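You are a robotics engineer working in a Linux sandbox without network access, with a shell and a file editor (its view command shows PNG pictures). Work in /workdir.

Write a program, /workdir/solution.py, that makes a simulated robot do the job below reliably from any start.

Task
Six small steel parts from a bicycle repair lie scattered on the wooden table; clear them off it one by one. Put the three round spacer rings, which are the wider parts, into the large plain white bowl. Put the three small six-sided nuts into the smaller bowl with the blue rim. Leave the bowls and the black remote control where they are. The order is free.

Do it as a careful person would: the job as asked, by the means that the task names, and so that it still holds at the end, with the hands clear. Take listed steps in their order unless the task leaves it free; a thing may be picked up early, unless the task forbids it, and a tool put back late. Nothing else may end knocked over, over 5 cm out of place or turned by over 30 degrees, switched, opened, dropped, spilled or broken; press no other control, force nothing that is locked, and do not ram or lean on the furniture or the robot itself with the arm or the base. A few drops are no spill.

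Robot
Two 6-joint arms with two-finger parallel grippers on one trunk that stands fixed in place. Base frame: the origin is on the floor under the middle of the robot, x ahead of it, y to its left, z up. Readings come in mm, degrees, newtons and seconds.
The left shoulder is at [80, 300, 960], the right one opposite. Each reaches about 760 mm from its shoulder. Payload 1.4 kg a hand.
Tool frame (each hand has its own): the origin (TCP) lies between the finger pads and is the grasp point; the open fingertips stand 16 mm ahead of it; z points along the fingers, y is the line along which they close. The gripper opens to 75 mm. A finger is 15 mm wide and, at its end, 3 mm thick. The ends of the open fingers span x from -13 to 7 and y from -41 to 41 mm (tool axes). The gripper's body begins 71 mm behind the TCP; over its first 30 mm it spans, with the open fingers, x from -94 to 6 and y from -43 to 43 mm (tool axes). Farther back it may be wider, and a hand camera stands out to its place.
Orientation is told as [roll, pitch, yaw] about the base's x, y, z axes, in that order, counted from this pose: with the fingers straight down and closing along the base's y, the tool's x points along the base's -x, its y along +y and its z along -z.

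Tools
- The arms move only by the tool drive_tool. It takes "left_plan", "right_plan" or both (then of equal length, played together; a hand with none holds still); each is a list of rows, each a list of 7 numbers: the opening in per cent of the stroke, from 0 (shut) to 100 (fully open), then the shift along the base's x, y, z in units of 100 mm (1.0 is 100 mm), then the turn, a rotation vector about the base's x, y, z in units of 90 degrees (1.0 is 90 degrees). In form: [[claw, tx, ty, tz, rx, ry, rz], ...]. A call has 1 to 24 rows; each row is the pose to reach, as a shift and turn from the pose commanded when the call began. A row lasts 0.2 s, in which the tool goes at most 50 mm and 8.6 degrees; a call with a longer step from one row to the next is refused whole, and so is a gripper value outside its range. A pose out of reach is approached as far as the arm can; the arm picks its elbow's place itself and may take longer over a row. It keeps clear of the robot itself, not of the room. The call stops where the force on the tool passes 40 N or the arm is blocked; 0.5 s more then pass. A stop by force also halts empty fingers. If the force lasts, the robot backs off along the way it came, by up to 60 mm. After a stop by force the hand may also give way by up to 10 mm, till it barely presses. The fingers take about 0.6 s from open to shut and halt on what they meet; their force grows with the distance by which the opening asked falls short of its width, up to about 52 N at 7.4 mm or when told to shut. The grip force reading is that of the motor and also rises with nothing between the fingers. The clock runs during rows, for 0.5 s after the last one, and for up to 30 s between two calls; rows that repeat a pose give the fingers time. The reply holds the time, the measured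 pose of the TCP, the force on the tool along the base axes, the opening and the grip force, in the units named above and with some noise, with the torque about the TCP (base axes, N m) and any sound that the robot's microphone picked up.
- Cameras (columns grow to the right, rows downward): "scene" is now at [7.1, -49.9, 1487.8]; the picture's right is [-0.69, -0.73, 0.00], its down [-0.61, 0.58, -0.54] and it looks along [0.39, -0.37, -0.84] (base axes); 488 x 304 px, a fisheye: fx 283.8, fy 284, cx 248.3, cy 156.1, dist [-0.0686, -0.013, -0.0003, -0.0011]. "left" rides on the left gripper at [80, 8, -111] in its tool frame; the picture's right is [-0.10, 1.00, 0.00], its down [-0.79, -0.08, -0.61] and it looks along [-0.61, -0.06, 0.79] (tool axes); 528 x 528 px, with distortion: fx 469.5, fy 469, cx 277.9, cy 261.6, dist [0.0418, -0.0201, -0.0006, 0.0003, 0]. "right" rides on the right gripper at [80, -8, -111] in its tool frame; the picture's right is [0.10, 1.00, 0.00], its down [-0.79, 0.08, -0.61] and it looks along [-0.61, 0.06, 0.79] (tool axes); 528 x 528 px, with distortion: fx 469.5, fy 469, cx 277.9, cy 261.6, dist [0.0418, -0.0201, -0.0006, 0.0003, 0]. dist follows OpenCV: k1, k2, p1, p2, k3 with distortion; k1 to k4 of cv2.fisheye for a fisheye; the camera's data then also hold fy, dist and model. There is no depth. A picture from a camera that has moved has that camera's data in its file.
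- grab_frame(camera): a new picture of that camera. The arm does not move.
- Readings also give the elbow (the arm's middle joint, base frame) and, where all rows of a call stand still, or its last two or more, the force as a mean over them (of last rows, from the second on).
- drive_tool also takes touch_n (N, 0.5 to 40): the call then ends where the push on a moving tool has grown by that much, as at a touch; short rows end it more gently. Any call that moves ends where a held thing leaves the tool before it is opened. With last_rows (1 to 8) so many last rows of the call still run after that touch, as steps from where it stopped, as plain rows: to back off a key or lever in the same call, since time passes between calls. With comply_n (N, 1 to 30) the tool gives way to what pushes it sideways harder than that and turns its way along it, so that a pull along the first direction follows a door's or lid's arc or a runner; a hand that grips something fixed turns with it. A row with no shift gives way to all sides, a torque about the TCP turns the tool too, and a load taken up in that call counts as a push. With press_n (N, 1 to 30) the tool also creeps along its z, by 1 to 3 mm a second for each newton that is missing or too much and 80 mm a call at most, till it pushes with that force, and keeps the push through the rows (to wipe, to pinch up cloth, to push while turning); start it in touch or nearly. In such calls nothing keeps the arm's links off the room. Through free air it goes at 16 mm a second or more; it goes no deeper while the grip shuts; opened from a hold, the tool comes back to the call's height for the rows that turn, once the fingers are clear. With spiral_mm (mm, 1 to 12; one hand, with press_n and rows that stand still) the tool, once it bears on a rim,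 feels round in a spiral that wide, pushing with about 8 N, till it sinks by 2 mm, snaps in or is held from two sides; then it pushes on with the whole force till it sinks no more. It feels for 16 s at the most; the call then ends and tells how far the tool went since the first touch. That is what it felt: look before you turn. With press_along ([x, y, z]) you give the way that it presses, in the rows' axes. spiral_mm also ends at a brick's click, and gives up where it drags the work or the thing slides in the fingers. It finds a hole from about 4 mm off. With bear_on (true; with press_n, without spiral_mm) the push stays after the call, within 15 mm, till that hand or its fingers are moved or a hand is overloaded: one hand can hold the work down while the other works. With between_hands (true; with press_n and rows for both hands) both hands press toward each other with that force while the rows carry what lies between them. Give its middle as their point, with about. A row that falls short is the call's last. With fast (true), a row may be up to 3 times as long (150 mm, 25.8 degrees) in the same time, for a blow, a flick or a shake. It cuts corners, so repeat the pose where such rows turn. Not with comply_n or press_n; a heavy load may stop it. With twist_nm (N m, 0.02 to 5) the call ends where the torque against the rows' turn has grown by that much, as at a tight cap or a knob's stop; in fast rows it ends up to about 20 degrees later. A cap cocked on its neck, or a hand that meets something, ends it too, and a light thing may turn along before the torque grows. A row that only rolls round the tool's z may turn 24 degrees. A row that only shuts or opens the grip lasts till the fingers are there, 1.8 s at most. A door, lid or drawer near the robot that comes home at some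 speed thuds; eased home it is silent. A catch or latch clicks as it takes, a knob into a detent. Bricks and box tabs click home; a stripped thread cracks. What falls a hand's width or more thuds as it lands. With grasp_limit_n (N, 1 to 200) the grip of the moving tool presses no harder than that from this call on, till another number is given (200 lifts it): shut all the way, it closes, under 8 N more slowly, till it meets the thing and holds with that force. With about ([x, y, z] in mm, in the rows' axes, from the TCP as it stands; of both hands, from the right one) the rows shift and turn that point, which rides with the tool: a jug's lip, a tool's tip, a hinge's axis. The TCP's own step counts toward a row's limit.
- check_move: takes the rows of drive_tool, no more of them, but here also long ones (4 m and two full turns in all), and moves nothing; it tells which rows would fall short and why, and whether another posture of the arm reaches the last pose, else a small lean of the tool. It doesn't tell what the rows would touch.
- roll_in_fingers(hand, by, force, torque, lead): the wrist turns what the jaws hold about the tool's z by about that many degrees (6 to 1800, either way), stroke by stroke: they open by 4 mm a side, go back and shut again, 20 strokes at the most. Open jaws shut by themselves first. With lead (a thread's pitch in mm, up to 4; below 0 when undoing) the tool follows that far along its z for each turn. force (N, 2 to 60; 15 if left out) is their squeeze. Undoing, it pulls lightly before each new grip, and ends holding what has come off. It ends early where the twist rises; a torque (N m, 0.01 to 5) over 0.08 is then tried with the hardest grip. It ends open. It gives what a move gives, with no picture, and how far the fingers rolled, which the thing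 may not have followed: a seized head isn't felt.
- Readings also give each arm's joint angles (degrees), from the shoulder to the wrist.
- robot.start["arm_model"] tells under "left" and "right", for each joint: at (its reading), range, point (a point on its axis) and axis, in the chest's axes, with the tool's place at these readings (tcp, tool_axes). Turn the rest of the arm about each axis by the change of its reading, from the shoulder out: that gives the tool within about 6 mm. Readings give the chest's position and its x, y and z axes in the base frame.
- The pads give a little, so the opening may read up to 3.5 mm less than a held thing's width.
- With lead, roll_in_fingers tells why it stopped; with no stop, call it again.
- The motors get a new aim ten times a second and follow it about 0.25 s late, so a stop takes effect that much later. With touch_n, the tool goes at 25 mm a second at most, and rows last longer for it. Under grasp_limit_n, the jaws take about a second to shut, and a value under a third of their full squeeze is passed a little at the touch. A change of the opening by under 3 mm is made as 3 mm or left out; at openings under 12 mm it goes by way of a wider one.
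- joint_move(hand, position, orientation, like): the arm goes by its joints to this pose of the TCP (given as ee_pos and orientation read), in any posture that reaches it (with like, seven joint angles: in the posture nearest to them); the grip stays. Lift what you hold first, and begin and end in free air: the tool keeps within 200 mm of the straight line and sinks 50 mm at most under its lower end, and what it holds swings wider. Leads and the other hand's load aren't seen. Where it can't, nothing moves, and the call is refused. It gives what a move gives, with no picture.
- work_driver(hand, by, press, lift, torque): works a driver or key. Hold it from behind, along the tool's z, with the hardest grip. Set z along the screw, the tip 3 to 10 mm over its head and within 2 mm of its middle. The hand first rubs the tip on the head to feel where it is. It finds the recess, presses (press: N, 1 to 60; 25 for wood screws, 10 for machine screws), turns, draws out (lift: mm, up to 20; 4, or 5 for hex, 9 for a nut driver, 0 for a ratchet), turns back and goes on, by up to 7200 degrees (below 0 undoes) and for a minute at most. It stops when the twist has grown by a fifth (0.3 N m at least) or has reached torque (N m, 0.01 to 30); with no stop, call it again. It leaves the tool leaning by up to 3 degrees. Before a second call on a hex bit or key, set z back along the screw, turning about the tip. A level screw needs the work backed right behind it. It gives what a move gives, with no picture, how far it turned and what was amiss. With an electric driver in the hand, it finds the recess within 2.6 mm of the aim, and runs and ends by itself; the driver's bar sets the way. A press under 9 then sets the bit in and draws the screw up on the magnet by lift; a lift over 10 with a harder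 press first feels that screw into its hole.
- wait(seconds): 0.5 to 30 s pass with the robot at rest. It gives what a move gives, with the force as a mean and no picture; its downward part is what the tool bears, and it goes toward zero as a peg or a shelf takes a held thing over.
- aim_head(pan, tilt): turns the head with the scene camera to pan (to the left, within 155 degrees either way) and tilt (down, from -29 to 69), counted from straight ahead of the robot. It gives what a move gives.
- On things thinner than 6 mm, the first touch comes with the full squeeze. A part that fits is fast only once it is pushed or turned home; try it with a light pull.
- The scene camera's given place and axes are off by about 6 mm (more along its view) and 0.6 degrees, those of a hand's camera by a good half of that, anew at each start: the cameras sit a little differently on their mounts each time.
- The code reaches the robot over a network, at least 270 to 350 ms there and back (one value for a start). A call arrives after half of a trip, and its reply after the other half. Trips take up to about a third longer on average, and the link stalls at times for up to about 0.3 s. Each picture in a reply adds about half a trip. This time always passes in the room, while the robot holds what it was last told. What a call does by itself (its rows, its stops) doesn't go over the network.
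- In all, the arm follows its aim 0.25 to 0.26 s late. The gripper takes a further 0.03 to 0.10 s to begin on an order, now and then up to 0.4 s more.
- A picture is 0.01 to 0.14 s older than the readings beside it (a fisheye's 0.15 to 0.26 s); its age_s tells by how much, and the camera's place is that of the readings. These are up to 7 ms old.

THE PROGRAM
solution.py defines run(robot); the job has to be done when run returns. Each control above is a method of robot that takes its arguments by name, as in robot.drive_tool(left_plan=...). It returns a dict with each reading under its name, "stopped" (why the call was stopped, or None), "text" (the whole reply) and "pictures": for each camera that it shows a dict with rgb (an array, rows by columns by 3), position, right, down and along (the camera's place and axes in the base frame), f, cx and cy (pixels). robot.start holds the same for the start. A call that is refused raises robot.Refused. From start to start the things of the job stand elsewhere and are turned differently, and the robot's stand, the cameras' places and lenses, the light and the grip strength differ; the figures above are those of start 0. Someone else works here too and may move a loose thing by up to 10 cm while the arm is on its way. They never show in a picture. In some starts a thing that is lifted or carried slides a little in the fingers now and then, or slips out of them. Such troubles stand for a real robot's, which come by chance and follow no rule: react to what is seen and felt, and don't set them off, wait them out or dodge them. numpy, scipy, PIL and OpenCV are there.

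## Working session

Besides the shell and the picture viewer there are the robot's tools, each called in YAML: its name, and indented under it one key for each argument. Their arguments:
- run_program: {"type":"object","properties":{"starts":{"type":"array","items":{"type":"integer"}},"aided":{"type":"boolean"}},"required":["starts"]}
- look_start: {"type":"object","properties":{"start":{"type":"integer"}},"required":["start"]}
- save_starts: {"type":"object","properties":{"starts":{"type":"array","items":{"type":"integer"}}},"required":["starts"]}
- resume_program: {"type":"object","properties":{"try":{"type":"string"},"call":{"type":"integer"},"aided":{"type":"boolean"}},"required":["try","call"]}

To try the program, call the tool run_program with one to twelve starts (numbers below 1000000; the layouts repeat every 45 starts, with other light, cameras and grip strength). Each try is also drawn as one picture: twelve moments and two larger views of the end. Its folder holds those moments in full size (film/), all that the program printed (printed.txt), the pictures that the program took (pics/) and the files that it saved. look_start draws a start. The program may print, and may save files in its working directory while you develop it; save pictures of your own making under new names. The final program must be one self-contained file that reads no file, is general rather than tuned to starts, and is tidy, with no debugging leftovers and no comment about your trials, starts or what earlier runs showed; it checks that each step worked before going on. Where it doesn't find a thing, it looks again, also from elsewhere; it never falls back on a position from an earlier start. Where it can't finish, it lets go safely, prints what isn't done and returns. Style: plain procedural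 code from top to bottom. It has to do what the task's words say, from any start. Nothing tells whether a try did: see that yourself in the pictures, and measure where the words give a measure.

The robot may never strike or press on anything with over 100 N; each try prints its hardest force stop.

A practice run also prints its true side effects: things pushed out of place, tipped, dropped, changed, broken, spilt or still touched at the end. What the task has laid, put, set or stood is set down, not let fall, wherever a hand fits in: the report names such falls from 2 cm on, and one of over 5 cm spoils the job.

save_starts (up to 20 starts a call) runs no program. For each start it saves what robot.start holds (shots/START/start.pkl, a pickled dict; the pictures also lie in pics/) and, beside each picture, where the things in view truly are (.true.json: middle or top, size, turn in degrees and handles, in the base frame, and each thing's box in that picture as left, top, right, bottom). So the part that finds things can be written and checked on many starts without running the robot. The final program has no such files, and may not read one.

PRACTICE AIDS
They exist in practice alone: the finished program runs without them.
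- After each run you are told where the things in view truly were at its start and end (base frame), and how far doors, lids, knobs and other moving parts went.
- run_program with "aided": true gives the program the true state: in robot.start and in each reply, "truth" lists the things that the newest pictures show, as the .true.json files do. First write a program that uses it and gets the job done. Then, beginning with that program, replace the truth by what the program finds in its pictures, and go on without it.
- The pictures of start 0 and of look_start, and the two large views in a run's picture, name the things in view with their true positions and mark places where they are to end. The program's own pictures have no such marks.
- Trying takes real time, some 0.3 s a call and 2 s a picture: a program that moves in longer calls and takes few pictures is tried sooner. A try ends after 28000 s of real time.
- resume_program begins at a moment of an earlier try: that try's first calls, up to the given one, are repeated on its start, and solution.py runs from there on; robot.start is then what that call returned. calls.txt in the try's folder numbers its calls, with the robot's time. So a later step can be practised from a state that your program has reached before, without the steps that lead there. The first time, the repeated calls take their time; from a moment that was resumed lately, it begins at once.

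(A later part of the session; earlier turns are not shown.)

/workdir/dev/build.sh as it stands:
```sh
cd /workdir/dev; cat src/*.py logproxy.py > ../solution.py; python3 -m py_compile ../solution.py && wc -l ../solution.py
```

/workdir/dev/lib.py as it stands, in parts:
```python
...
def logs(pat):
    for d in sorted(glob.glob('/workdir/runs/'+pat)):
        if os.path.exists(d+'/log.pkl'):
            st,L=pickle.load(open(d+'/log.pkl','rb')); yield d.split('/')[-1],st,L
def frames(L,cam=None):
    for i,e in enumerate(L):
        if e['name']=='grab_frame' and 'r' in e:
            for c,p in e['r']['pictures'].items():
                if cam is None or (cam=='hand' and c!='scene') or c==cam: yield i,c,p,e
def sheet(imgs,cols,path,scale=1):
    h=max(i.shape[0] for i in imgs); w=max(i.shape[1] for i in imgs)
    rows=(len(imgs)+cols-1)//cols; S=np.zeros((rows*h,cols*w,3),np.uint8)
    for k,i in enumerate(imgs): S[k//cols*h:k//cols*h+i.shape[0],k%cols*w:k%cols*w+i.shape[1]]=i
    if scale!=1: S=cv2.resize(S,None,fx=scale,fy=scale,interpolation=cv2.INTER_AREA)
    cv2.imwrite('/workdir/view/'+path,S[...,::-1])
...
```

run_program:
  starts: [170,175,176,177,178,183,192,195,198,199,205,212]

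```text
start 170: the program ran to its end; ended at 407 s after 199 calls; force stops 0; side effects: none; picture: runs/016_start170/film.png
truly, at the start (base frame, mm): stem spacer middle [537.0, 361.0, 765.0], turned 118.0 degrees; cereal bowl middle [607.0, 202.0, 796.0], turned 179.0 degrees; stem spacer middle [445.0, 212.0, 765.0], turned -145.0 degrees; stem spacer middle [455.0, 95.0, 765.0], turned 123.0 degrees; axle nut middle [610.0, -152.0, 764.0], turned 30.0 degrees; prep bowl middle [646.0, -17.0, 786.0], turned 89.0 degrees; axle nut middle [565.0, 88.0, 764.0], turned -62.0 degrees; axle nut middle [506.0, -3.0, 764.0], turned -144.0 degrees
truly, at the end (base frame, mm): stem spacer middle [591.0, 187.0, 778.0], turned 111.0 degrees; cereal bowl middle [607.0, 202.0, 796.0], turned 179.0 degrees; stem spacer middle [626.0, 200.0, 772.0], turned -132.0 degrees; stem spacer middle [595.0, 214.0, 772.0], turned 137.0 degrees; axle nut middle [644.0, -26.0, 777.0], turned -15.0 degrees; prep bowl middle [646.0, -16.0, 786.0], turned 92.0 degrees; axle nut middle [655.0, -8.0, 779.0], turned -52.0 degrees; axle nut middle [659.0, -10.0, 771.0], turned -133.0 degrees
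truly, parts that move: remote channel button slides from 0 (shut) to 4 (open) mm: -0 at the start, -0 to -0 on the way, -0 at the end; remote power button slides from 0 (shut) to 4 (open) mm: -0 at the start, -0 to -0 on the way, -0 at the end
The rings are in the white bowl.
The nuts are in the blue bowl.

start 175: the program ran to its end; ended at 412 s after 214 calls; force stops 0; side effects: none; picture: runs/016_start175/film.png
truly, at the start (base frame, mm): stem spacer middle [517.0, 136.0, 765.0], turned -15.0 degrees; cereal bowl middle [480.0, -26.0, 796.0], turned -10.0 degrees; stem spacer middle [290.0, 195.0, 765.0], turned -22.0 degrees; stem spacer middle [339.0, -177.0, 765.0], turned 78.0 degrees; axle nut middle [527.0, -179.0, 764.0], turned -111.0 degrees; prep bowl middle [438.0, -212.0, 786.0], turned -9.0 degrees; axle nut middle [344.0, -227.0, 764.0], turned -130.0 degrees; axle nut middle [264.0, -261.0, 764.0], turned 121.0 degrees
truly, at the end (base frame, mm): stem spacer middle [466.0, -43.0, 772.0], turned -41.0 degrees; cereal bowl middle [480.0, -26.0, 796.0], turned -10.0 degrees; stem spacer middle [492.0, -23.0, 772.0], turned -39.0 degrees; stem spacer middle [464.0, -10.0, 777.0], turned 118.0 degrees; axle nut middle [432.0, -223.0, 776.0], turned -147.0 degrees; prep bowl middle [438.0, -212.0, 786.0], turned -9.0 degrees; axle nut middle [425.0, -208.0, 771.0], turned -149.0 degrees; axle nut middle [449.0, -212.0, 771.0], turned 163.0 degrees
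truly, parts that move: remote channel button slides from 0 (shut) to 4 (open) mm: -0 at the start, -0 to -0 on the way, -0 at the end; remote power button slides from 0 (shut) to 4 (open) mm: -0 at the start, -0 to -0 on the way, -0 at the end
The rings are in the white bowl.
The nuts are in the blue bowl.

start 176: the program ran to its end; ended at 383 s after 196 calls; force stops 0; side effects: none; picture: runs/016_start176/film.png
truly, at the start (base frame, mm): stem spacer middle [339.0, 121.0, 765.0], turned 144.0 degrees; cereal bowl middle [514.0, 6.0, 796.0], turned -69.0 degrees; stem spacer middle [317.0, 13.0, 765.0], turned -74.0 degrees; stem spacer middle [340.0, -137.0, 765.0], turned 137.0 degrees; axle nut middle [414.0, -193.0, 764.0], turned 85.0 degrees; prep bowl middle [532.0, -166.0, 786.0], turned 92.0 degrees; axle nut middle [428.0, -266.0, 764.0], turned -163.0 degrees; axle nut middle [273.0, -313.0, 764.0], turned -24.0 degrees
truly, at the end (base frame, mm): stem spacer middle [498.0, 20.0, 772.0], turned 146.0 degrees; cereal bowl middle [514.0, 6.0, 796.0], turned -69.0 degrees; stem spacer middle [529.0, 6.0, 772.0], turned -59.0 degrees; stem spacer middle [500.0, -8.0, 777.0], turned 148.0 degrees; axle nut middle [524.0, -158.0, 771.0], turned 82.0 degrees; prep bowl middle [532.0, -166.0, 786.0], turned 92.0 degrees; axle nut middle [523.0, -176.0, 775.0], turned -140.0 degrees; axle nut middle [546.0, -165.0, 771.0], turned -17.0 degrees
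truly, parts that move: remote channel button slides from 0 (shut) to 4 (open) mm: -0 at the start, -0 to -0 on the way, -0 at the end; remote power button slides from 0 (shut) to 4 (open) mm: -0 at the start, -0 to -0 on the way, -0 at the end
The rings are in the white bowl.
The nuts are in the blue bowl.

start 177: the program ran to its end; ended at 435 s after 237 calls; force stops 0; side effects: none; picture: runs/016_start177/film.png
truly, at the start (base frame, mm): stem spacer middle [457.0, 347.0, 765.0], turned 149.0 degrees; cereal bowl middle [545.0, 116.0, 796.0], turned -88.0 degrees; stem spacer middle [393.0, 177.0, 765.0], turned 152.0 degrees; stem spacer middle [428.0, 91.0, 765.0], turned 152.0 degrees; axle nut middle [448.0, -78.0, 764.0], turned -89.0 degrees; prep bowl middle [585.0, -54.0, 786.0], turned 178.0 degrees; axle nut middle [384.0, -100.0, 764.0], turned -78.0 degrees; axle nut middle [471.0, 0.0, 764.0], turned 146.0 degrees
truly, at the end (base frame, mm): stem spacer middle [532.0, 99.0, 777.0], turned 121.0 degrees; cereal bowl middle [545.0, 116.0, 796.0], turned -88.0 degrees; stem spacer middle [561.0, 115.0, 772.0], turned 159.0 degrees; stem spacer middle [530.0, 128.0, 772.0], turned 106.0 degrees; axle nut middle [579.0, -39.0, 771.0], turned -75.0 degrees; prep bowl middle [585.0, -54.0, 786.0], turned 178.0 degrees; axle nut middle [592.0, -54.0, 771.0], turned -70.0 degrees; axle nut middle [570.0, -55.0, 775.0], turned 151.0 degrees
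truly, parts that move: remote channel button slides from 0 (shut) to 4 (open) mm: -0 at the start, -0 to -0 on the way, -0 at the end; remote power button slides from 0 (shut) to 4 (open) mm: -0 at the start, -0 to -0 on the way, -0 at the end
The rings are in the white bowl.
The nuts are in the blue bowl.

start 178: the program ran to its end; ended at 399 s after 208 calls; force stops 0; side effects: none; picture: runs/016_start178/film.png
truly, at the start (base frame, mm): stem spacer middle [471.0, 242.0, 765.0], turned 101.0 degrees; cereal bowl middle [619.0, 36.0, 796.0], turned -172.0 degrees; stem spacer middle [328.0, -11.0, 765.0], turned 141.0 degrees; stem spacer middle [403.0, -83.0, 765.0], turned 154.0 degrees; axle nut middle [439.0, -248.0, 764.0], turned 5.0 degrees; prep bowl middle [525.0, -175.0, 786.0], turned 91.0 degrees; axle nut middle [308.0, -143.0, 764.0], turned 74.0 degrees; axle nut middle [337.0, -265.0, 764.0], turned 92.0 degrees
truly, at the end (base frame, mm): stem spacer middle [616.0, 8.0, 782.0], turned 144.0 degrees; cereal bowl middle [619.0, 36.0, 796.0], turned -172.0 degrees; stem spacer middle [640.0, 33.0, 772.0], turned 153.0 degrees; stem spacer middle [607.0, 49.0, 772.0], turned 164.0 degrees; axle nut middle [516.0, -183.0, 775.0], turned 8.0 degrees; prep bowl middle [525.0, -175.0, 786.0], turned 91.0 degrees; axle nut middle [536.0, -177.0, 771.0], turned 56.0 degrees; axle nut middle [515.0, -164.0, 771.0], turned 102.0 degrees
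truly, parts that move: remote channel button slides from 0 (shut) to 4 (open) mm: -0 at the start, -0 to -0 on the way, -0 at the end; remote power button slides from 0 (shut) to 4 (open) mm: -0 at the start, -0 to -0 on the way, -0 at the end
The rings are in the white bowl.
The nuts are in the blue bowl.

start 183: the program ran to its end; ended at 513 s after 270 calls; force stops 4, the hardest at 40 N; side effects: axle nut was let fall 3 cm into its place; picture: runs/016_start183/film.png
truly, at the start (base frame, mm): stem spacer middle [565.0, 102.0, 765.0], turned 127.0 degrees; cereal bowl middle [695.0, 36.0, 796.0], turned -88.0 degrees; stem spacer middle [495.0, -48.0, 765.0], turned 144.0 degrees; stem spacer middle [509.0, -105.0, 765.0], turned 95.0 degrees; prep bowl middle [809.0, -145.0, 786.0], turned -139.0 degrees; axle nut middle [632.0, -203.0, 764.0], turned 144.0 degrees; axle nut middle [504.0, -292.0, 764.0], turned 115.0 degrees
truly, at the end (base frame, mm): cereal bowl middle [692.0, 36.0, 796.0], turned -86.0 degrees; stem spacer middle [689.0, 43.0, 782.0], turned 112.0 degrees; prep bowl middle [807.0, -147.0, 786.0], turned -143.0 degrees
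truly, parts that move: remote power button slides from 0 (shut) to 4 (open) mm: -0 at the start, -0 to -0 on the way, -0 at the end; remote channel button slides from 0 (shut) to 4 (open) mm: -0 at the start, -0 to -0 on the way, -0 at the end
The rings are in the white bowl.
The nuts are in the blue bowl.

start 192: the program ran to its end; ended at 453 s after 239 calls; force stops 0; side effects: stem spacer was let fall 3 cm into its place; axle nut was let fall 3 cm into its place; picture: runs/016_start192/film.png
truly, at the start (base frame, mm): stem spacer middle [581.0, 130.0, 765.0], turned 63.0 degrees; cereal bowl middle [732.0, 40.0, 796.0], turned 29.0 degrees; stem spacer middle [458.0, 27.0, 765.0], turned -125.0 degrees; stem spacer middle [479.0, -130.0, 765.0], turned 128.0 degrees; axle nut middle [591.0, -295.0, 764.0], turned 77.0 degrees; prep bowl middle [774.0, -203.0, 786.0], turned 97.0 degrees; axle nut middle [562.0, -169.0, 764.0], turned -166.0 degrees; axle nut middle [479.0, -234.0, 764.0], turned 129.0 degrees
truly, at the end (base frame, mm): cereal bowl middle [731.0, 40.0, 796.0], turned 31.0 degrees; prep bowl middle [774.0, -203.0, 786.0], turned 98.0 degrees; axle nut middle [786.0, -203.0, 779.0], turned 152.0 degrees
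truly, parts that move: remote power button slides from 0 (shut) to 4 (open) mm: -0 at the start, -0 to -0 on the way, -0 at the end; remote channel button slides from 0 (shut) to 4 (open) mm: -0 at the start, -0 to -0 on the way, -0 at the end
The rings are in the white bowl.
The nuts are in the blue bowl.

start 195: the program ran to its end; ended at 536 s after 281 calls; force stops 0; side effects: stem spacer was let fall 3 cm into its place; stem spacer was let fall 3 cm into its place; picture: runs/016_start195/film.png
truly, at the start (base frame, mm): stem spacer middle [574.0, 57.0, 765.0], turned 169.0 degrees; cereal bowl middle [741.0, -11.0, 796.0], turned -36.0 degrees; stem spacer middle [470.0, 46.0, 765.0], turned -169.0 degrees; stem spacer middle [553.0, -158.0, 765.0], turned -80.0 degrees; axle nut middle [652.0, -363.0, 764.0], turned -47.0 degrees; prep bowl middle [673.0, -236.0, 786.0], turned -41.0 degrees; axle nut middle [483.0, -302.0, 764.0], turned -97.0 degrees; axle nut middle [607.0, -354.0, 764.0], turned 3.0 degrees
truly, at the end (base frame, mm): cereal bowl middle [738.0, -15.0, 796.0], turned -43.0 degrees; stem spacer middle [750.0, 1.0, 782.0], turned 138.0 degrees; axle nut middle [676.0, -255.0, 775.0], turned -13.0 degrees; prep bowl middle [672.0, -237.0, 786.0], turned -43.0 degrees
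truly, parts that move: remote channel button slides from 0 (shut) to 4 (open) mm: -0 at the start, -0 to -0 on the way, -0 at the end; remote power button slides from 0 (shut) to 4 (open) mm: -0 at the start, -0 to -0 on the way, -0 at the end
The rings are in the white bowl.
The nuts are in the blue bowl.

start 198: the program ran to its end; ended at 420 s after 210 calls; force stops 0; side effects: axle nut was let fall 3 cm into its place; axle nut was let fall 3 cm into its place; picture: runs/016_start198/film.png
truly, at the start (base frame, mm): stem spacer middle [600.0, 357.0, 765.0], turned 136.0 degrees; cereal bowl middle [710.0, 217.0, 796.0], turned 93.0 degrees; stem spacer middle [498.0, 221.0, 765.0], turned -111.0 degrees; stem spacer middle [486.0, 127.0, 765.0], turned 126.0 degrees; prep bowl middle [768.0, 11.0, 786.0], turned 119.0 degrees
truly, at the end (base frame, mm): stem spacer middle [714.0, 217.0, 782.0], turned 112.0 degrees; cereal bowl middle [710.0, 217.0, 796.0], turned 93.0 degrees; prep bowl middle [766.0, 11.0, 786.0], turned 115.0 degrees; axle nut middle [781.0, 3.0, 771.0], turned 26.0 degrees; axle nut middle [764.0, -3.0, 775.0], turned 92.0 degrees
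truly, parts that move: remote channel button slides from 0 (shut) to 4 (open) mm: -0 at the start, -0 to -0 on the way, -0 at the end; remote power button slides from 0 (shut) to 4 (open) mm: -0 at the start, -0 to -0 on the way, -0 at the end
The rings are in the white bowl.
The nuts are in the blue bowl.

start 199: the program ran to its end; ended at 428 s after 223 calls; force stops 5, the hardest at 40 N; side effects: none; picture: runs/016_start199/film.png
truly, at the start (base frame, mm): stem spacer middle [573.0, 269.0, 765.0], turned 20.0 degrees; cereal bowl middle [542.0, 125.0, 796.0], turned 175.0 degrees; stem spacer middle [488.0, 238.0, 765.0], turned 30.0 degrees; stem spacer middle [544.0, -52.0, 765.0], turned 124.0 degrees; axle nut middle [548.0, -246.0, 764.0], turned 83.0 degrees; prep bowl middle [772.0, -75.0, 786.0], turned -77.0 degrees; axle nut middle [495.0, -114.0, 764.0], turned -71.0 degrees; axle nut middle [608.0, -280.0, 764.0], turned -20.0 degrees
truly, at the end (base frame, mm): stem spacer middle [527.0, 109.0, 772.0], turned 3.0 degrees; cereal bowl middle [542.0, 125.0, 796.0], turned 175.0 degrees; stem spacer middle [560.0, 127.0, 772.0], turned 63.0 degrees; stem spacer middle [539.0, 145.0, 778.0], turned 154.0 degrees; prep bowl middle [771.0, -76.0, 786.0], turned -78.0 degrees
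truly, parts that move: remote power button slides from 0 (shut) to 4 (open) mm: -0 at the start, -0 to -0 on the way, -0 at the end; remote channel button slides from 0 (shut) to 4 (open) mm: -0 at the start, -0 to -0 on the way, -0 at the end
The rings are in the white bowl.
The nuts are in the blue bowl.

start 205: the program ran to its end; ended at 5 s after 4 calls; force stops 0; side effects: none; picture: runs/016_start205/film.png
truly, at the start (base frame, mm): stem spacer middle [678.0, 195.0, 765.0], turned -106.0 degrees; cereal bowl middle [765.0, 69.0, 796.0], turned -8.0 degrees; stem spacer middle [629.0, 119.0, 765.0], turned -62.0 degrees; stem spacer middle [590.0, -22.0, 765.0], turned 13.0 degrees; axle nut middle [763.0, -321.0, 764.0], turned 146.0 degrees; prep bowl middle [815.0, -202.0, 786.0], turned -54.0 degrees; axle nut middle [635.0, -244.0, 764.0], turned 63.0 degrees
truly, at the end (base frame, mm): stem spacer middle [678.0, 195.0, 765.0], turned -106.0 degrees; cereal bowl middle [765.0, 69.0, 796.0], turned -8.0 degrees; stem spacer middle [629.0, 119.0, 765.0], turned -62.0 degrees; stem spacer middle [590.0, -22.0, 765.0], turned 13.0 degrees; prep bowl middle [815.0, -202.0, 786.0], turned -54.0 degrees; axle nut middle [635.0, -244.0, 764.0], turned 63.0 degrees
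Not done: the white bowl was not found.
Not done: of the rings, 0 still lie on the table and 3 could not be found.
Not done: the blue bowl was not found.
Not done: of the nuts, 0 still lie on the table and 3 could not be found.

start 212: the program ran to its end; ended at 483 s after 250 calls; force stops 0; side effects: none; picture: runs/016_start212/film.png
truly, at the start (base frame, mm): stem spacer middle [666.0, 246.0, 765.0], turned -48.0 degrees; cereal bowl middle [719.0, 128.0, 796.0], turned 91.0 degrees; stem spacer middle [452.0, 224.0, 765.0], turned 119.0 degrees; stem spacer middle [554.0, 10.0, 765.0], turned 122.0 degrees; axle nut middle [683.0, -159.0, 764.0], turned -10.0 degrees; prep bowl middle [641.0, -70.0, 786.0], turned 180.0 degrees; axle nut middle [552.0, -116.0, 764.0], turned 161.0 degrees
truly, at the end (base frame, mm): stem spacer middle [730.0, 128.0, 782.0], turned -42.0 degrees; cereal bowl middle [719.0, 128.0, 796.0], turned 90.0 degrees; axle nut middle [635.0, -72.0, 775.0], turned -25.0 degrees; prep bowl middle [641.0, -70.0, 786.0], turned 180.0 degrees; axle nut middle [653.0, -69.0, 771.0], turned 138.0 degrees; axle nut middle [640.0, -48.0, 777.0], turned 175.0 degrees
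truly, parts that move: remote power button slides from 0 (shut) to 4 (open) mm: -0 at the start, -0 to -0 on the way, -0 at the end; remote channel button slides from 0 (shut) to 4 (open) mm: -0 at the start, -0 to -0 on the way, -0 at the end
The rings are in the white bowl.
Not done: of the nuts, 1 still lie on the table and 0 could not be found.
```

```bash
cd /workdir; cat runs/016_start205/notes.txt; ls runs/016_start205/pics; for s in 212 183 195 199 177 192; do echo "== $s"; grep -E "FAILED|STOPPED|REFUSED|SWEEP|NO ARM|GONE|NEW|overview|release" runs/016_start$s/notes.txt | cut -c1-150; done; cd dev; python3 - <<'EOF'
from lib import *
for name,st,L in logs('016_start205'):
    for i,c,p,e in frames(L):
        cv2.imwrite('/workdir/view/show.png',cv2.resize(p['rgb'],None,fx=2,fy=2)[...,::-1])
EOF
```

```text
   4 overview []
   4 SWEEP
   4 cpu 0.3
000_left.json
000_left.png
000_right.json
000_right.png
000_scene.json
000_scene.png
004_scene.json
004_scene.png
== 212
   4 overview [[440.0, 208.0], [550.0, -120.0], [562.0, -320.0], [562.0, 8.0], [610.0, -76.0], [660.0, 152.0], [662.0, 92.0], [668.0, 242.0], [678.0, 
   7 look right seen ['n0'] NEW n0 [ 570.8 -313.9]
  10 look right seen ['n0', 'n1'] NEW n1 [ 691.3 -153.8]
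  17 look left seen ['r2', 'r3'] NEW r2 [453.5 218.3] NEW r3 [572.1   2.9]
  20 look left seen ['r2', 'r4'] NEW r4 [666.3 255.9]
  23 look left seen ['r2', 'n5'] NEW n5 [698.4 142.4]
  27 look right seen ['b6', 'r7', 'n8'] NEW b6 [652.9 -66.6] NEW r7 [564.7  15.6] NEW n8 [ 563.1 -113.9]
  31 look left seen ['r4', 'b6', 'w9'] NEW w9 [736.4 126.8] GONE n5
  59 release OK 19.4 head 22 tilt 40 [648.  -71.3 790.2]
  84 release OK 25.6 head 37 tilt 40 [639.6 -63.2 796.3]
 109 release OK 22.8 head 22 tilt 40 [641.2 -71.  795.5]
 135 release OK 29.1 head -14 tilt 50 [729.6 134.3 797. ]
 139 look left seen ['r3', 'b6'] GONE r7
 141 overview [[562.0, 10.0], [614.0, -76.0], [664.0, 90.0], [668.0, 240.0], [746.0, 126.0]]
 178 release OK 34.1 head -14 tilt 48 [711.9 138.1 803.6]
 188 look left seen ['r4', 'n10'] NEW n10 [689.  177.5]
 203 release OK 29.0 head -14 tilt 52 [726.5 136.6 798.8]
 203 NO ARM nut 10 [688.8 177.4]
 206 overview [[614.0, -74.0], [660.0, 152.0], [664.0, 88.0], [720.0, 120.0]]
 219 NO ARM nut 10 [688.5 177.2]
 221 overview [[614.0, -74.0], [660.0, 152.0], [662.0, 90.0], [720.0, 120.0]]
 234 NO ARM nut 10 [688.3 177.1]
 236 overview [[614.0, -74.0], [660.0, 152.0], [662.0, 90.0], [720.0, 120.0]]
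== 183
   4 overview [[494.0, -278.0], [498.0, -36.0], [512.0, -92.0], [542.0, 102.0], [620.0, -192.0], [624.0, 48.0], [680.0, -344.0], [776.0, -134.0]]
   7 look right seen ['n0', 'n1'] NEW n0 [ 520.7 -289.5] NEW n1 [ 722.9 -365.8]
  10 look right seen ['n0', 'n1', 'n2'] NEW n2 [ 630.4 -198.8]
  17 look left seen ['r3'] NEW r3 [576.2  85.9]
  23 look left seen ['r3', 'r4'] NEW r4 [492.4 -52.4]
  27 look right seen ['n2', 'w5', 'r6', 'r7'] NEW w5 [683.8  25.7] NEW r6 [481.5 -51.6] NEW r7 [ 493.7 -109.4] GONE r4
  30 look right seen ['b8'] NEW b8 [ 803.4 -148.3]
  61 release OK 46.9 head 12 tilt 68 [ 781.  -144.4  812.1]
  85 release OK 45.6 head 12 tilt 68 [ 779.7 -146.5  812.1]
 110 release OK 47.4 head 12 tilt 68 [ 778.6 -147.2  815.1]
 136 STOPPED drive_tool stopped in row 9 (left hand): the force on the tool passed its limit at 40 N (the readings are from after the stop); the comma
 137 STOPPED drive_tool stopped in row 8 (left hand): the force on the tool passed its limit at 40 N (the readings are from after the stop); the comma
 138 STOPPED drive_tool stopped in row 4 (left hand): the force on the tool passed its limit at 40 N (the readings are from after the stop); the comma
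 139 STOPPED drive_tool stopped in row 4 (left hand): the force on the tool passed its limit at 40 N (the readings are from after the stop); the comma
 139 release OK 24.2 head -38 tilt 52 [695.1  29.  792.7]
 165 release OK 33.7 head -23 tilt 48 [677.6  40.9 803.6]
 175 look left seen [] GONE r3
 175 pick left ring 3 [555.5 103.3] FAILED present False width 58.2 elbow 48.2
 179 overview [[598.0, 20.0], [628.0, 66.0], [680.0, 32.0], [774.0, -136.0]]
 192 SWEEP
 228 look right seen ['w5', 'r9'] NEW r9 [588.2  11. ]
 253 release OK 29.0 head -23 tilt 52 [690.1  25.1 798.8]
 256 overview [[632.0, 6.0], [692.0, 30.0], [774.0, -138.0]]
== 195
   4 overview [[474.0, 48.0], [506.0, -308.0], [588.0, -160.0], [610.0, 66.0], [636.0, -360.0], [682.0, -370.0], [684.0, -232.0], [712.0, -20.0], [726
   7 look right seen ['n0', 'n1', 'n2'] NEW n0 [ 492.4 -307.2] NEW n1 [ 671.5 -366.4] NEW n2 [ 623.3 -357.9]
  13 look right seen ['n0', 'n1', 'n2', 'r3'] NEW r3 [ 541.3 -161.3]
  17 look left seen ['r4', 'r5', 'r6'] NEW r4 [475.5  38. ] NEW r5 [ 565. -175.] NEW r6 [582.1  48.9]
  26 look left seen ['r6', 'w7'] NEW w7 [723.1  -5.3]
  33 look right seen ['w7', 'b8'] NEW b8 [ 665.7 -233.7]
  41 look right seen ['n0', 'n1', 'n2', 'r3', 'b8'] GONE r5
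  60 release OK 17.5 head 7 tilt 36 [ 662.1 -230.4  788.3]
  82 release OK 23.5 head 7 tilt 32 [ 654.4 -229.3  795.7]
 108 release OK 22.5 head -23 tilt 36 [ 654.8 -234.6  795. ]
 135 pick right ring 4 [455.5  54.3] FAILED present True width 0.0 elbow 58.4
 140 overview [[474.0, 34.0], [588.0, -160.0], [610.0, 66.0], [684.0, -242.0], [712.0, -18.0], [724.0, 32.0]]
 186 release OK 49.5 head 24 tilt 62 [717.   -6.2 815.3]
 210 release OK 48.7 head -24 tilt 62 [718.4   1.4 815.3]
 215 look right seen ['r9'] NEW r9 [430.   27.5] GONE r4
 217 overview [[472.0, 36.0], [684.0, -244.0], [712.0, -18.0], [726.0, 36.0], [780.0, -8.0]]
 264 release OK 49.5 head 24 tilt 62 [718.2  -7.2 815.3]
 267 overview [[684.0, -240.0], [708.0, -20.0], [726.0, 34.0], [780.0, -2.0]]
== 199
   4 overview [[480.0, 242.0], [488.0, 112.0], [494.0, -106.0], [550.0, -236.0], [558.0, -38.0], [586.0, 286.0], [612.0, -270.0], [758.0, -64.0]]
   7 look right seen ['r0', 'n1', 'n2', 'n3'] NEW r0 [568.7 -44.4] NEW n1 [ 510.4 -105.9] NEW n2 [ 554.  -241.8] NEW n3 [ 613.1 -280.7]
  17 look left seen ['r4', 'r5'] NEW r4 [491.1 228.7] NEW r5 [577.5 256.1]
  26 look left seen ['b6', 'w7'] NEW b6 [ 768.2 -107.6] NEW w7 [542.3 114.3]
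  42 look right seen ['n8'] NEW n8 [ 482.5 -178. ] GONE n1
  42 pick right nut 1 [ 485.5 -125.9] FAILED present False width 47.0 elbow 71.7
  46 overview [[480.0, 242.0], [488.0, 112.0], [498.0, -158.0], [550.0, -236.0], [558.0, -38.0], [586.0, 286.0], [612.0, -268.0], [758.0, -64.0]]
  71 release OK 42.5 head 17 tilt 66 [763.3 -94.  808.1]
  95 STOPPED drive_tool stopped in row 1 (right hand): the force on the tool passed its limit at 40 N (the readings are from after the stop); the comm
  96 STOPPED drive_tool stopped in row 8 (right hand): the force on the tool passed its limit at 40 N (the readings are from after the stop); the comm
  97 STOPPED drive_tool stopped in row 4 (right hand): the force on the tool passed its limit at 40 N (the readings are from after the stop); the comm
  98 STOPPED drive_tool stopped in row 4 (right hand): the force on the tool passed its limit at 40 N (the readings are from after the stop); the comm
  99 STOPPED drive_tool stopped in row 4 (right hand): the force on the tool passed its limit at 40 N (the readings are from after the stop); the comm
  99 release OK 41.6 head 17 tilt 62 [752.9 -93.1 808.1]
 123 release OK 42.0 head 17 tilt 64 [752.  -93.1 808.9]
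 153 release OK 17.0 head -20 tilt 24 [549.  123.1 789.3]
 182 release OK 26.4 head -6 tilt 32 [530.4 134.3 798.6]
 206 release OK 26.0 head -21 tilt 16 [519.  104.5 798.1]
 209 overview [[488.0, 112.0], [550.0, 160.0], [758.0, -66.0]]
== 177
   4 overview [[388.0, 174.0], [388.0, 566.0], [390.0, -96.0], [424.0, 88.0], [450.0, -76.0], [468.0, 358.0], [474.0, 4.0], [490.0, 112.0], [560.0, -4
   7 look right seen ['n0', 'n1'] NEW n0 [457.7  -0.1] NEW n1 [ 374.2 -100.8]
  10 look right seen ['n0', 'n1', 'r2', 'n3'] NEW r2 [418.8 100.1] NEW n3 [441.  -72.7]
  17 look left seen ['r4', 'r5', 'n6', 'n7'] NEW r4 [404.  165.9] NEW r5 [437.2  76. ] NEW n6 [ 454.6 -104.3] NEW n7 [480.7 -23.1]
  29 look left seen ['r8'] NEW r8 [445.3 341.5]
  32 look left seen ['n7', 'w9'] NEW w9 [527.4 107.3] GONE n0
  36 look right seen ['n7', 'w9', 'b10'] NEW b10 [583.9 -55. ]
  44 look right seen ['n1', 'n3', 'n7', 'w9', 'b10'] GONE n6
  64 release OK 17.3 head 25 tilt 32 [590.1 -54.1 788.6]
  86 release OK 25.4 head 25 tilt 32 [580.3 -46.3 796.6]
  90 look right seen ['r5', 'n7', 'w9', 'b10'] GONE r2
  93 look right seen ['r5', 'n11'] NEW n11 [494.9  45.1] GONE n7
  93 pick right nut 7 [471.1  -0.9] FAILED present False width 44.8 elbow 62.3
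  97 overview [[384.0, 566.0], [388.0, 174.0], [422.0, 88.0], [468.0, 358.0], [492.0, 140.0], [508.0, 66.0], [560.0, -40.0]]
 146 release OK 23.2 head 25 tilt 36 [578.2 -56.9 796.3]
 170 release OK 18.3 head -21 tilt 20 [553.7 118.5 789.7]
 194 release OK 25.8 head -36 tilt 24 [524.6 134.5 798.2]
 216 release OK 26.1 head -21 tilt 12 [526.2 103.3 797.9]
 219 overview [[386.0, 568.0], [490.0, 114.0], [554.0, 110.0], [560.0, -40.0]]
== 192
   4 overview [[480.0, 24.0], [488.0, -246.0], [496.0, -146.0], [570.0, -182.0], [578.0, 116.0], [600.0, -308.0], [688.0, 50.0], [700.0, -12.0], [770.
   7 look right seen ['n0', 'n1', 'n2'] NEW n0 [ 477.5 -226.7] NEW n1 [ 590.6 -283.9] NEW n2 [ 559.9 -157.8]
  13 look right seen ['n0', 'n1', 'n2', 'r3'] NEW r3 [ 481.8 -135. ]
  17 look left seen ['r4', 'r5', 'n6', 'n7'] NEW r4 [471.9  11.6] NEW r5 [ 503.6 -153.8] NEW n6 [ 510.9 -268.2] NEW n7 [ 595.3 -194. ] GONE n0 GONE n2
  26 look left seen ['w8', 'r9'] NEW w8 [725.9  45.3] NEW r9 [571.5 127.7]
  30 look right seen ['b10'] NEW b10 [ 783.4 -210. ]
  60 release OK 41.1 head 8 tilt 64 [ 774.8 -202.5  807.2]
  70 look right seen [] GONE n7
  70 pick right nut 7 [ 563.6 -167.4] FAILED present False width 46.7 elbow 48.7
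  74 overview [[474.0, -144.0], [480.0, 24.0], [578.0, 116.0], [600.0, -308.0], [688.0, 50.0], [700.0, -12.0], [772.0, -218.0]]
 112 release OK 41.6 head 8 tilt 66 [ 773.6 -202.   808.1]
 117 look left seen ['r4', 'n11'] NEW n11 [515.9 -92.8]
 149 release OK 45.2 head -21 tilt 56 [724.4  47.3 812.1]
 173 release OK 41.6 head 8 tilt 62 [ 766.4 -200.9  808.1]
 199 release OK 43.6 head -21 tilt 56 [723.3  48.5 812.1]
 222 release OK 44.4 head -21 tilt 56 [723.   48.3 812.1]
 225 overview [[688.0, 50.0], [702.0, -14.0], [756.0, 36.0], [772.0, -218.0]]
```

View /workdir/view/show.png

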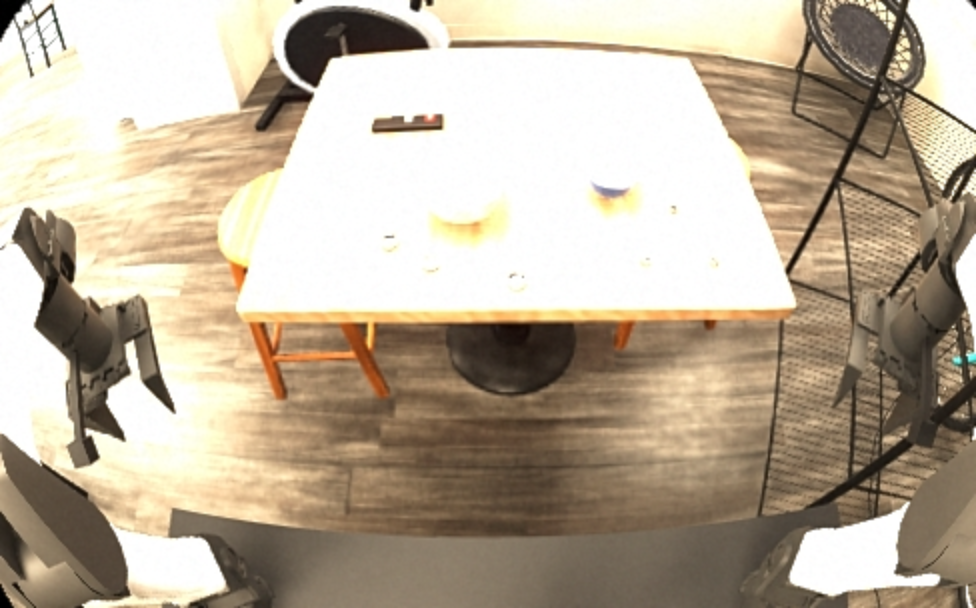

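```bash
cd /workdir/dev; python3 - <<'EOF'
from lib import *
from PIL import Image
d='/workdir/runs/016_start205/pics/'
ims=[np.array(Image.open(d+f).convert('RGB')) for f in ('000_scene.png','004_scene.png','000_left.png','000_right.png')]
f=sorted(glob.glob('/workdir/runs/016_start205/film/*'))
ims+= [cv2.resize(np.array(Image.open(x).convert('RGB')),(488,304)) for x in (f[0],f[-1])]
sheet([ims[0],ims[1],ims[4],ims[5]],2,'a.png'); sheet(ims[2:4],2,'b.png',0.92)
a=cv2.imread('/workdir/view/a.png'); b=cv2.imread('/workdir/view/b.png'); b=cv2.resize(b,(a.shape[1],b.shape[0]))
cv2.imwrite('/workdir/view/show.png',np.vstack([a,b]))
print(open(d+'004_scene.json').read())
# exposure statistics of all head pictures
for name,st,L in logs('01[3456]*'):
    out=[]
    for p in [st['pictures']['scene']]+[p for i,c,p,e in frames(L,'scene')][:2]:
        g=p['rgb'].astype(float); out.append('mean %3.0f lin %.3f sat %.2f'%(g.mean(),((g/255)**2.2).mean(),(g.min(2)>248).mean()))
    h=[(p['rgb'].min(2)>248).mean() for i,c,p,e in frames(L,'hand')] or [0]
    print(name,' | '.join(out),'hand sat max %.2f'%max(h))
EOF
```

```text
{"position": [29.4, -0.0, 1490.7], "right": [0.0004, -1.0, 0.0], "down": [-0.82, -0.0003, -0.5724], "along": [0.5724, 0.0002, -0.82], "f": 283.8, "cx": 248.3, "cy": 156.1, "fy": 284.0, "dist": [-0.0686, -0.013, -0.0003, -0.0011], "model": "fisheye", "age_s": 0.238}
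013_start15 mean 113 lin 0.256 sat 0.00 | mean  99 lin 0.205 sat 0.00 | mean  99 lin 0.206 sat 0.00 hand sat max 0.00
013_start18 mean 120 lin 0.286 sat 0.01 | mean 115 lin 0.269 sat 0.00 | mean 115 lin 0.269 sat 0.00 hand sat max 0.03
013_start25 mean 136 lin 0.355 sat 0.03 | mean 109 lin 0.250 sat 0.00 | mean 109 lin 0.250 sat 0.00 hand sat max 0.00
013_start3 mean 155 lin 0.441 sat 0.03 | mean 121 lin 0.297 sat 0.00 | mean 120 lin 0.296 sat 0.00 hand sat max 0.04
013_start32 mean  95 lin 0.190 sat 0.00 | mean  96 lin 0.193 sat 0.00 | mean  96 lin 0.193 sat 0.00 hand sat max 0.15
013_start7 mean  96 lin 0.196 sat 0.00 | mean 108 lin 0.240 sat 0.00 | mean 102 lin 0.218 sat 0.00 hand sat max 0.04
014_start135 mean 139 lin 0.380 sat 0.01 | mean 131 lin 0.343 sat 0.01 | mean 131 lin 0.342 sat 0.01 hand sat max 0.04
014_start136 mean 123 lin 0.297 sat 0.02 | mean 118 lin 0.278 sat 0.00 | mean 118 lin 0.277 sat 0.00 hand sat max 0.02
014_start137 mean 105 lin 0.236 sat 0.00 | mean 112 lin 0.251 sat 0.00 | mean 108 lin 0.238 sat 0.00 hand sat max 0.03
014_start139 mean  98 lin 0.210 sat 0.00 | mean 100 lin 0.207 sat 0.00 | mean 100 lin 0.207 sat 0.00 hand sat max 0.01
014_start140 mean 120 lin 0.279 sat 0.00 | mean 108 lin 0.235 sat 0.00 | mean 108 lin 0.235 sat 0.00 hand sat max 0.01
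014_start144 mean 119 lin 0.284 sat 0.00 | mean 113 lin 0.255 sat 0.00 | mean 113 lin 0.256 sat 0.00 hand sat max 0.06
014_start146 mean 137 lin 0.360 sat 0.03 | mean 123 lin 0.310 sat 0.00 | mean 123 lin 0.310 sat 0.00 hand sat max 0.02
014_start148 mean 123 lin 0.295 sat 0.00 | mean 121 lin 0.288 sat 0.00 | mean 121 lin 0.288 sat 0.00 hand sat max 0.21
014_start151 mean 122 lin 0.303 sat 0.03 | mean 130 lin 0.335 sat 0.01 | mean 127 lin 0.324 sat 0.00 hand sat max 0.11
014_start155 mean 135 lin 0.357 sat 0.01 | mean 123 lin 0.305 sat 0.00 | mean 123 lin 0.305 sat 0.00 hand sat max 0.02
014_start158 mean 108 lin 0.241 sat 0.00 | mean 121 lin 0.288 sat 0.00 | mean 114 lin 0.258 sat 0.00 hand sat max 0.11
014_start159 mean 121 lin 0.278 sat 0.00 | mean 111 lin 0.245 sat 0.00 | mean 111 lin 0.245 sat 0.00 hand sat max 0.09
015_start162 mean 121 lin 0.291 sat 0.00 | mean 127 lin 0.308 sat 0.00 | mean 119 lin 0.275 sat 0.00 hand sat max 0.03
015_start163 mean 139 lin 0.348 sat 0.00 | mean 118 lin 0.276 sat 0.00 | mean 118 lin 0.276 sat 0.00 hand sat max 0.02
015_start165 mean 123 lin 0.316 sat 0.03 | mean 125 lin 0.316 sat 0.00 | mean 125 lin 0.316 sat 0.00 hand sat max 0.06
015_start166 mean  92 lin 0.194 sat 0.00 | mean  92 lin 0.177 sat 0.00 | mean  92 lin 0.177 sat 0.00 hand sat max 0.10
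015_start168 mean 115 lin 0.266 sat 0.01 | mean 117 lin 0.277 sat 0.00 | mean 117 lin 0.277 sat 0.00 hand sat max 0.00
015_start169 mean 151 lin 0.393 sat 0.01 | mean 123 lin 0.295 sat 0.00 | mean 123 lin 0.294 sat 0.00 hand sat max 0.24
016_start170 mean 116 lin 0.285 sat 0.03 | mean 127 lin 0.325 sat 0.00 | mean 119 lin 0.292 sat 0.00 hand sat max 0.06
016_start175 mean 124 lin 0.319 sat 0.01 | mean 126 lin 0.309 sat 0.00 | mean 119 lin 0.277 sat 0.00 hand sat max 0.02
016_start176 mean 127 lin 0.343 sat 0.03 | mean 130 lin 0.329 sat 0.01 | mean 130 lin 0.330 sat 0.01 hand sat max 0.03
016_start177 mean 150 lin 0.419 sat 0.06 | mean 134 lin 0.367 sat 0.03 | mean 134 lin 0.367 sat 0.03 hand sat max 0.07
016_start178 mean 113 lin 0.265 sat 0.00 | mean 116 lin 0.265 sat 0.00 | mean 114 lin 0.253 sat 0.00 hand sat max 0.05
016_start183 mean 136 lin 0.354 sat 0.01 | mean 122 lin 0.296 sat 0.01 | mean 120 lin 0.291 sat 0.01 hand sat max 0.03
016_start192 mean 135 lin 0.365 sat 0.04 | mean 126 lin 0.322 sat 0.01 | mean 126 lin 0.323 sat 0.01 hand sat max 0.01
016_start195 mean 137 lin 0.332 sat 0.00 | mean 112 lin 0.244 sat 0.00 | mean 110 lin 0.239 sat 0.00 hand sat max 0.05
016_start198 mean 114 lin 0.229 sat 0.00 | mean  87 lin 0.155 sat 0.00 | mean  87 lin 0.155 sat 0.00 hand sat max 0.00
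016_start199 mean 145 lin 0.382 sat 0.02 | mean 120 lin 0.292 sat 0.00 | mean 120 lin 0.291 sat 0.00 hand sat max 0.02
016_start205 mean 166 lin 0.480 sat 0.23 | mean 172 lin 0.532 sat 0.28 hand sat max 0.00
016_start212 mean 154 lin 0.433 sat 0.04 | mean 134 lin 0.358 sat 0.02 | mean 135 lin 0.358 sat 0.01 hand sat max 0.03
```

View /workdir/view/show.png

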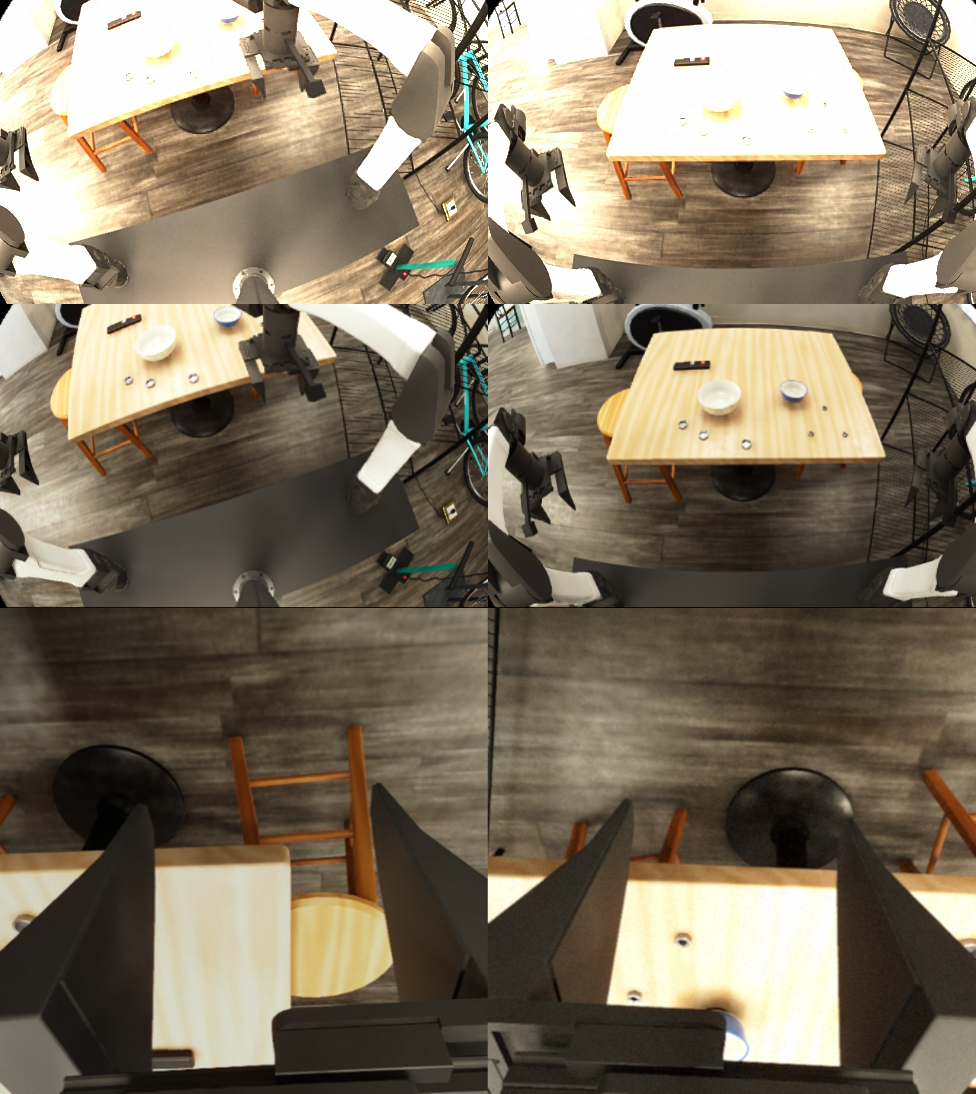

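```bash
cd /workdir; cat > solution.py <<'EOF'
import numpy as np
def run(robot):
    def shot(tag):
        g = robot.grab_frame(camera="scene")["pictures"]["scene"]["rgb"].astype(float)
        print(tag, 'mean %.0f median %.0f sat %.3f' % (g.mean(), np.median(g), (g.min(2) > 248).mean()), g[230:260, 100:130].mean().round())
    shot('a'); shot('b'); shot('c')
    robot.wait(seconds=10); shot('after 10 s')
    for tilt in (45, 35, 25, 55):
        robot.aim_head(pan=0, tilt=tilt); shot('tilt %d' % tilt); shot('again')
EOF
```

```text
(no output)
```

resume_program:
  try: "016_start205"
  call: 4

```text
start 205: the program ran to its end; ended at 26 s after 17 calls; force stops 0; side effects: none; picture: runs/017_start205/film.png
truly, at the start (base frame, mm): stem spacer middle [678.0, 195.0, 765.0], turned -106.0 degrees; cereal bowl middle [765.0, 69.0, 796.0], turned -8.0 degrees; stem spacer middle [629.0, 119.0, 765.0], turned -62.0 degrees; stem spacer middle [590.0, -22.0, 765.0], turned 13.0 degrees; axle nut middle [763.0, -321.0, 764.0], turned 146.0 degrees; prep bowl middle [815.0, -202.0, 786.0], turned -54.0 degrees; axle nut middle [635.0, -244.0, 764.0], turned 63.0 degrees
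truly, at the end (base frame, mm): stem spacer middle [678.0, 195.0, 765.0], turned -106.0 degrees; cereal bowl middle [765.0, 69.0, 796.0], turned -8.0 degrees; stem spacer middle [629.0, 119.0, 765.0], turned -62.0 degrees; stem spacer middle [590.0, -22.0, 765.0], turned 13.0 degrees; prep bowl middle [815.0, -202.0, 786.0], turned -54.0 degrees; axle nut middle [635.0, -244.0, 764.0], turned 63.0 degrees
a mean 168 median 164 sat 0.265 203.0
b mean 168 median 164 sat 0.265 204.0
c mean 168 median 164 sat 0.265 203.0
after 10 s mean 168 median 164 sat 0.265 204.0
tilt 45 mean 184 median 224 sat 0.331 212.0
again mean 184 median 224 sat 0.331 212.0
tilt 35 mean 204 median 253 sat 0.466 188.0
again mean 204 median 253 sat 0.466 188.0
tilt 25 mean 218 median 254 sat 0.549 190.0
again mean 218 median 254 sat 0.548 190.0
tilt 55 mean 168 median 165 sat 0.265 205.0
again mean 168 median 165 sat 0.265 205.0
```

```bash
cd /workdir; sh dev/build.sh; ls shots | wc -l; df -h /workdir | tail -1
```

```text
1149 ../solution.py
50
/dev/vda        252G  5.0G   77G   7% /
```

save_starts:
  starts: [1015,1060,1105,1150,1195,1240,1285,1330,1375,1420,1465,1510,1555,1600,1645,1690,1735,1780,1825,1870]

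```text
shots/1015: start.pkl, pics/000_scene.true.json, pics/000_right.true.json, pics/000_left.true.json
shots/1060: start.pkl, pics/000_scene.true.json, pics/000_right.true.json, pics/000_left.true.json
shots/1105: start.pkl, pics/000_scene.true.json, pics/000_right.true.json, pics/000_left.true.json
shots/1150: start.pkl, pics/000_scene.true.json, pics/000_right.true.json, pics/000_left.true.json
shots/1195: start.pkl, pics/000_scene.true.json, pics/000_right.true.json, pics/000_left.true.json
shots/1240: start.pkl, pics/000_scene.true.json, pics/000_right.true.json, pics/000_left.true.json
shots/1285: start.pkl, pics/000_scene.true.json, pics/000_right.true.json, pics/000_left.true.json
shots/1330: start.pkl, pics/000_scene.true.json, pics/000_right.true.json, pics/000_left.true.json
shots/1375: start.pkl, pics/000_scene.true.json, pics/000_right.true.json, pics/000_left.true.json
shots/1420: start.pkl, pics/000_scene.true.json, pics/000_right.true.json, pics/000_left.true.json
shots/1465: start.pkl, pics/000_scene.true.json, pics/000_right.true.json, pics/000_left.true.json
shots/1510: start.pkl, pics/000_scene.true.json, pics/000_right.true.json, pics/000_left.true.json
shots/1555: start.pkl, pics/000_scene.true.json, pics/000_right.true.json, pics/000_left.true.json
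shots/1600: start.pkl, pics/000_scene.true.json, pics/000_right.true.json, pics/000_left.true.json
shots/1645: start.pkl, pics/000_scene.true.json, pics/000_right.true.json, pics/000_left.true.json
shots/1690: start.pkl, pics/000_scene.true.json, pics/000_right.true.json, pics/000_left.true.json
shots/1735: start.pkl, pics/000_scene.true.json, pics/000_right.true.json, pics/000_left.true.json
shots/1780: start.pkl, pics/000_scene.true.json, pics/000_right.true.json, pics/000_left.true.json
shots/1825: start.pkl, pics/000_scene.true.json, pics/000_right.true.json, pics/000_left.true.json
shots/1870: start.pkl, pics/000_scene.true.json, pics/000_right.true.json, pics/000_left.true.json
```

save_starts:
  starts: [1000,1001,1002,1003,1004,1005,1006,1007,1008,1009,1010,1011,1012,1013,1014,1016,1017,1018,1019,1020]

```text
shots/1000: start.pkl, pics/000_scene.true.json, pics/000_right.true.json, pics/000_left.true.json
shots/1001: start.pkl, pics/000_scene.true.json, pics/000_right.true.json, pics/000_left.true.json
shots/1002: start.pkl, pics/000_scene.true.json, pics/000_right.true.json, pics/000_left.true.json
shots/1003: start.pkl, pics/000_scene.true.json, pics/000_right.true.json, pics/000_left.true.json
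shots/1004: start.pkl, pics/000_scene.true.json, pics/000_right.true.json, pics/000_left.true.json
shots/1005: start.pkl, pics/000_scene.true.json, pics/000_right.true.json, pics/000_left.true.json
shots/1006: start.pkl, pics/000_scene.true.json, pics/000_right.true.json, pics/000_left.true.json
shots/1007: start.pkl, pics/000_scene.true.json, pics/000_right.true.json, pics/000_left.true.json
shots/1008: start.pkl, pics/000_scene.true.json, pics/000_right.true.json, pics/000_left.true.json
shots/1009: start.pkl, pics/000_scene.true.json, pics/000_right.true.json, pics/000_left.true.json
shots/1010: start.pkl, pics/000_scene.true.json, pics/000_right.true.json, pics/000_left.true.json
shots/1011: start.pkl, pics/000_scene.true.json, pics/000_right.true.json, pics/000_left.true.json
shots/1012: start.pkl, pics/000_scene.true.json, pics/000_right.true.json, pics/000_left.true.json
shots/1013: start.pkl, pics/000_scene.true.json, pics/000_right.true.json, pics/000_left.true.json
shots/1014: start.pkl, pics/000_scene.true.json, pics/000_right.true.json, pics/000_left.true.json
shots/1016: start.pkl, pics/000_scene.true.json, pics/000_right.true.json, pics/000_left.true.json
shots/1017: start.pkl, pics/000_scene.true.json, pics/000_right.true.json, pics/000_left.true.json
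shots/1018: start.pkl, pics/000_scene.true.json, pics/000_right.true.json, pics/000_left.true.json
shots/1019: start.pkl, pics/000_scene.true.json, pics/000_right.true.json, pics/000_left.true.json
shots/1020: start.pkl, pics/000_scene.true.json, pics/000_right.true.json, pics/000_left.true.json
```

save_starts:
  starts: [1021,1022,1023,1024,1025,1026,1027,1028,1029,1030,1031,1032,1033,1034,1035,1036,1037,1038,1039,1040]

```text
shots/1021: start.pkl, pics/000_scene.true.json, pics/000_right.true.json, pics/000_left.true.json
shots/1022: start.pkl, pics/000_scene.true.json, pics/000_right.true.json, pics/000_left.true.json
shots/1023: start.pkl, pics/000_scene.true.json, pics/000_right.true.json, pics/000_left.true.json
shots/1024: start.pkl, pics/000_scene.true.json, pics/000_right.true.json, pics/000_left.true.json
shots/1025: start.pkl, pics/000_scene.true.json, pics/000_right.true.json, pics/000_left.true.json
shots/1026: start.pkl, pics/000_scene.true.json, pics/000_right.true.json, pics/000_left.true.json
shots/1027: start.pkl, pics/000_scene.true.json, pics/000_right.true.json, pics/000_left.true.json
shots/1028: start.pkl, pics/000_scene.true.json, pics/000_right.true.json, pics/000_left.true.json
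shots/1029: start.pkl, pics/000_scene.true.json, pics/000_right.true.json, pics/000_left.true.json
shots/1030: start.pkl, pics/000_scene.true.json, pics/000_right.true.json, pics/000_left.true.json
shots/1031: start.pkl, pics/000_scene.true.json, pics/000_right.true.json, pics/000_left.true.json
shots/1032: start.pkl, pics/000_scene.true.json, pics/000_right.true.json, pics/000_left.true.json
shots/1033: start.pkl, pics/000_scene.true.json, pics/000_right.true.json, pics/000_left.true.json
shots/1034: start.pkl, pics/000_scene.true.json, pics/000_right.true.json, pics/000_left.true.json
shots/1035: start.pkl, pics/000_scene.true.json, pics/000_right.true.json, pics/000_left.true.json
shots/1036: start.pkl, pics/000_scene.true.json, pics/000_right.true.json, pics/000_left.true.json
shots/1037: start.pkl, pics/000_scene.true.json, pics/000_right.true.json, pics/000_left.true.json
shots/1038: start.pkl, pics/000_scene.true.json, pics/000_right.true.json, pics/000_left.true.json
shots/1039: start.pkl, pics/000_scene.true.json, pics/000_right.true.json, pics/000_left.true.json
shots/1040: start.pkl, pics/000_scene.true.json, pics/000_right.true.json, pics/000_left.true.json
```

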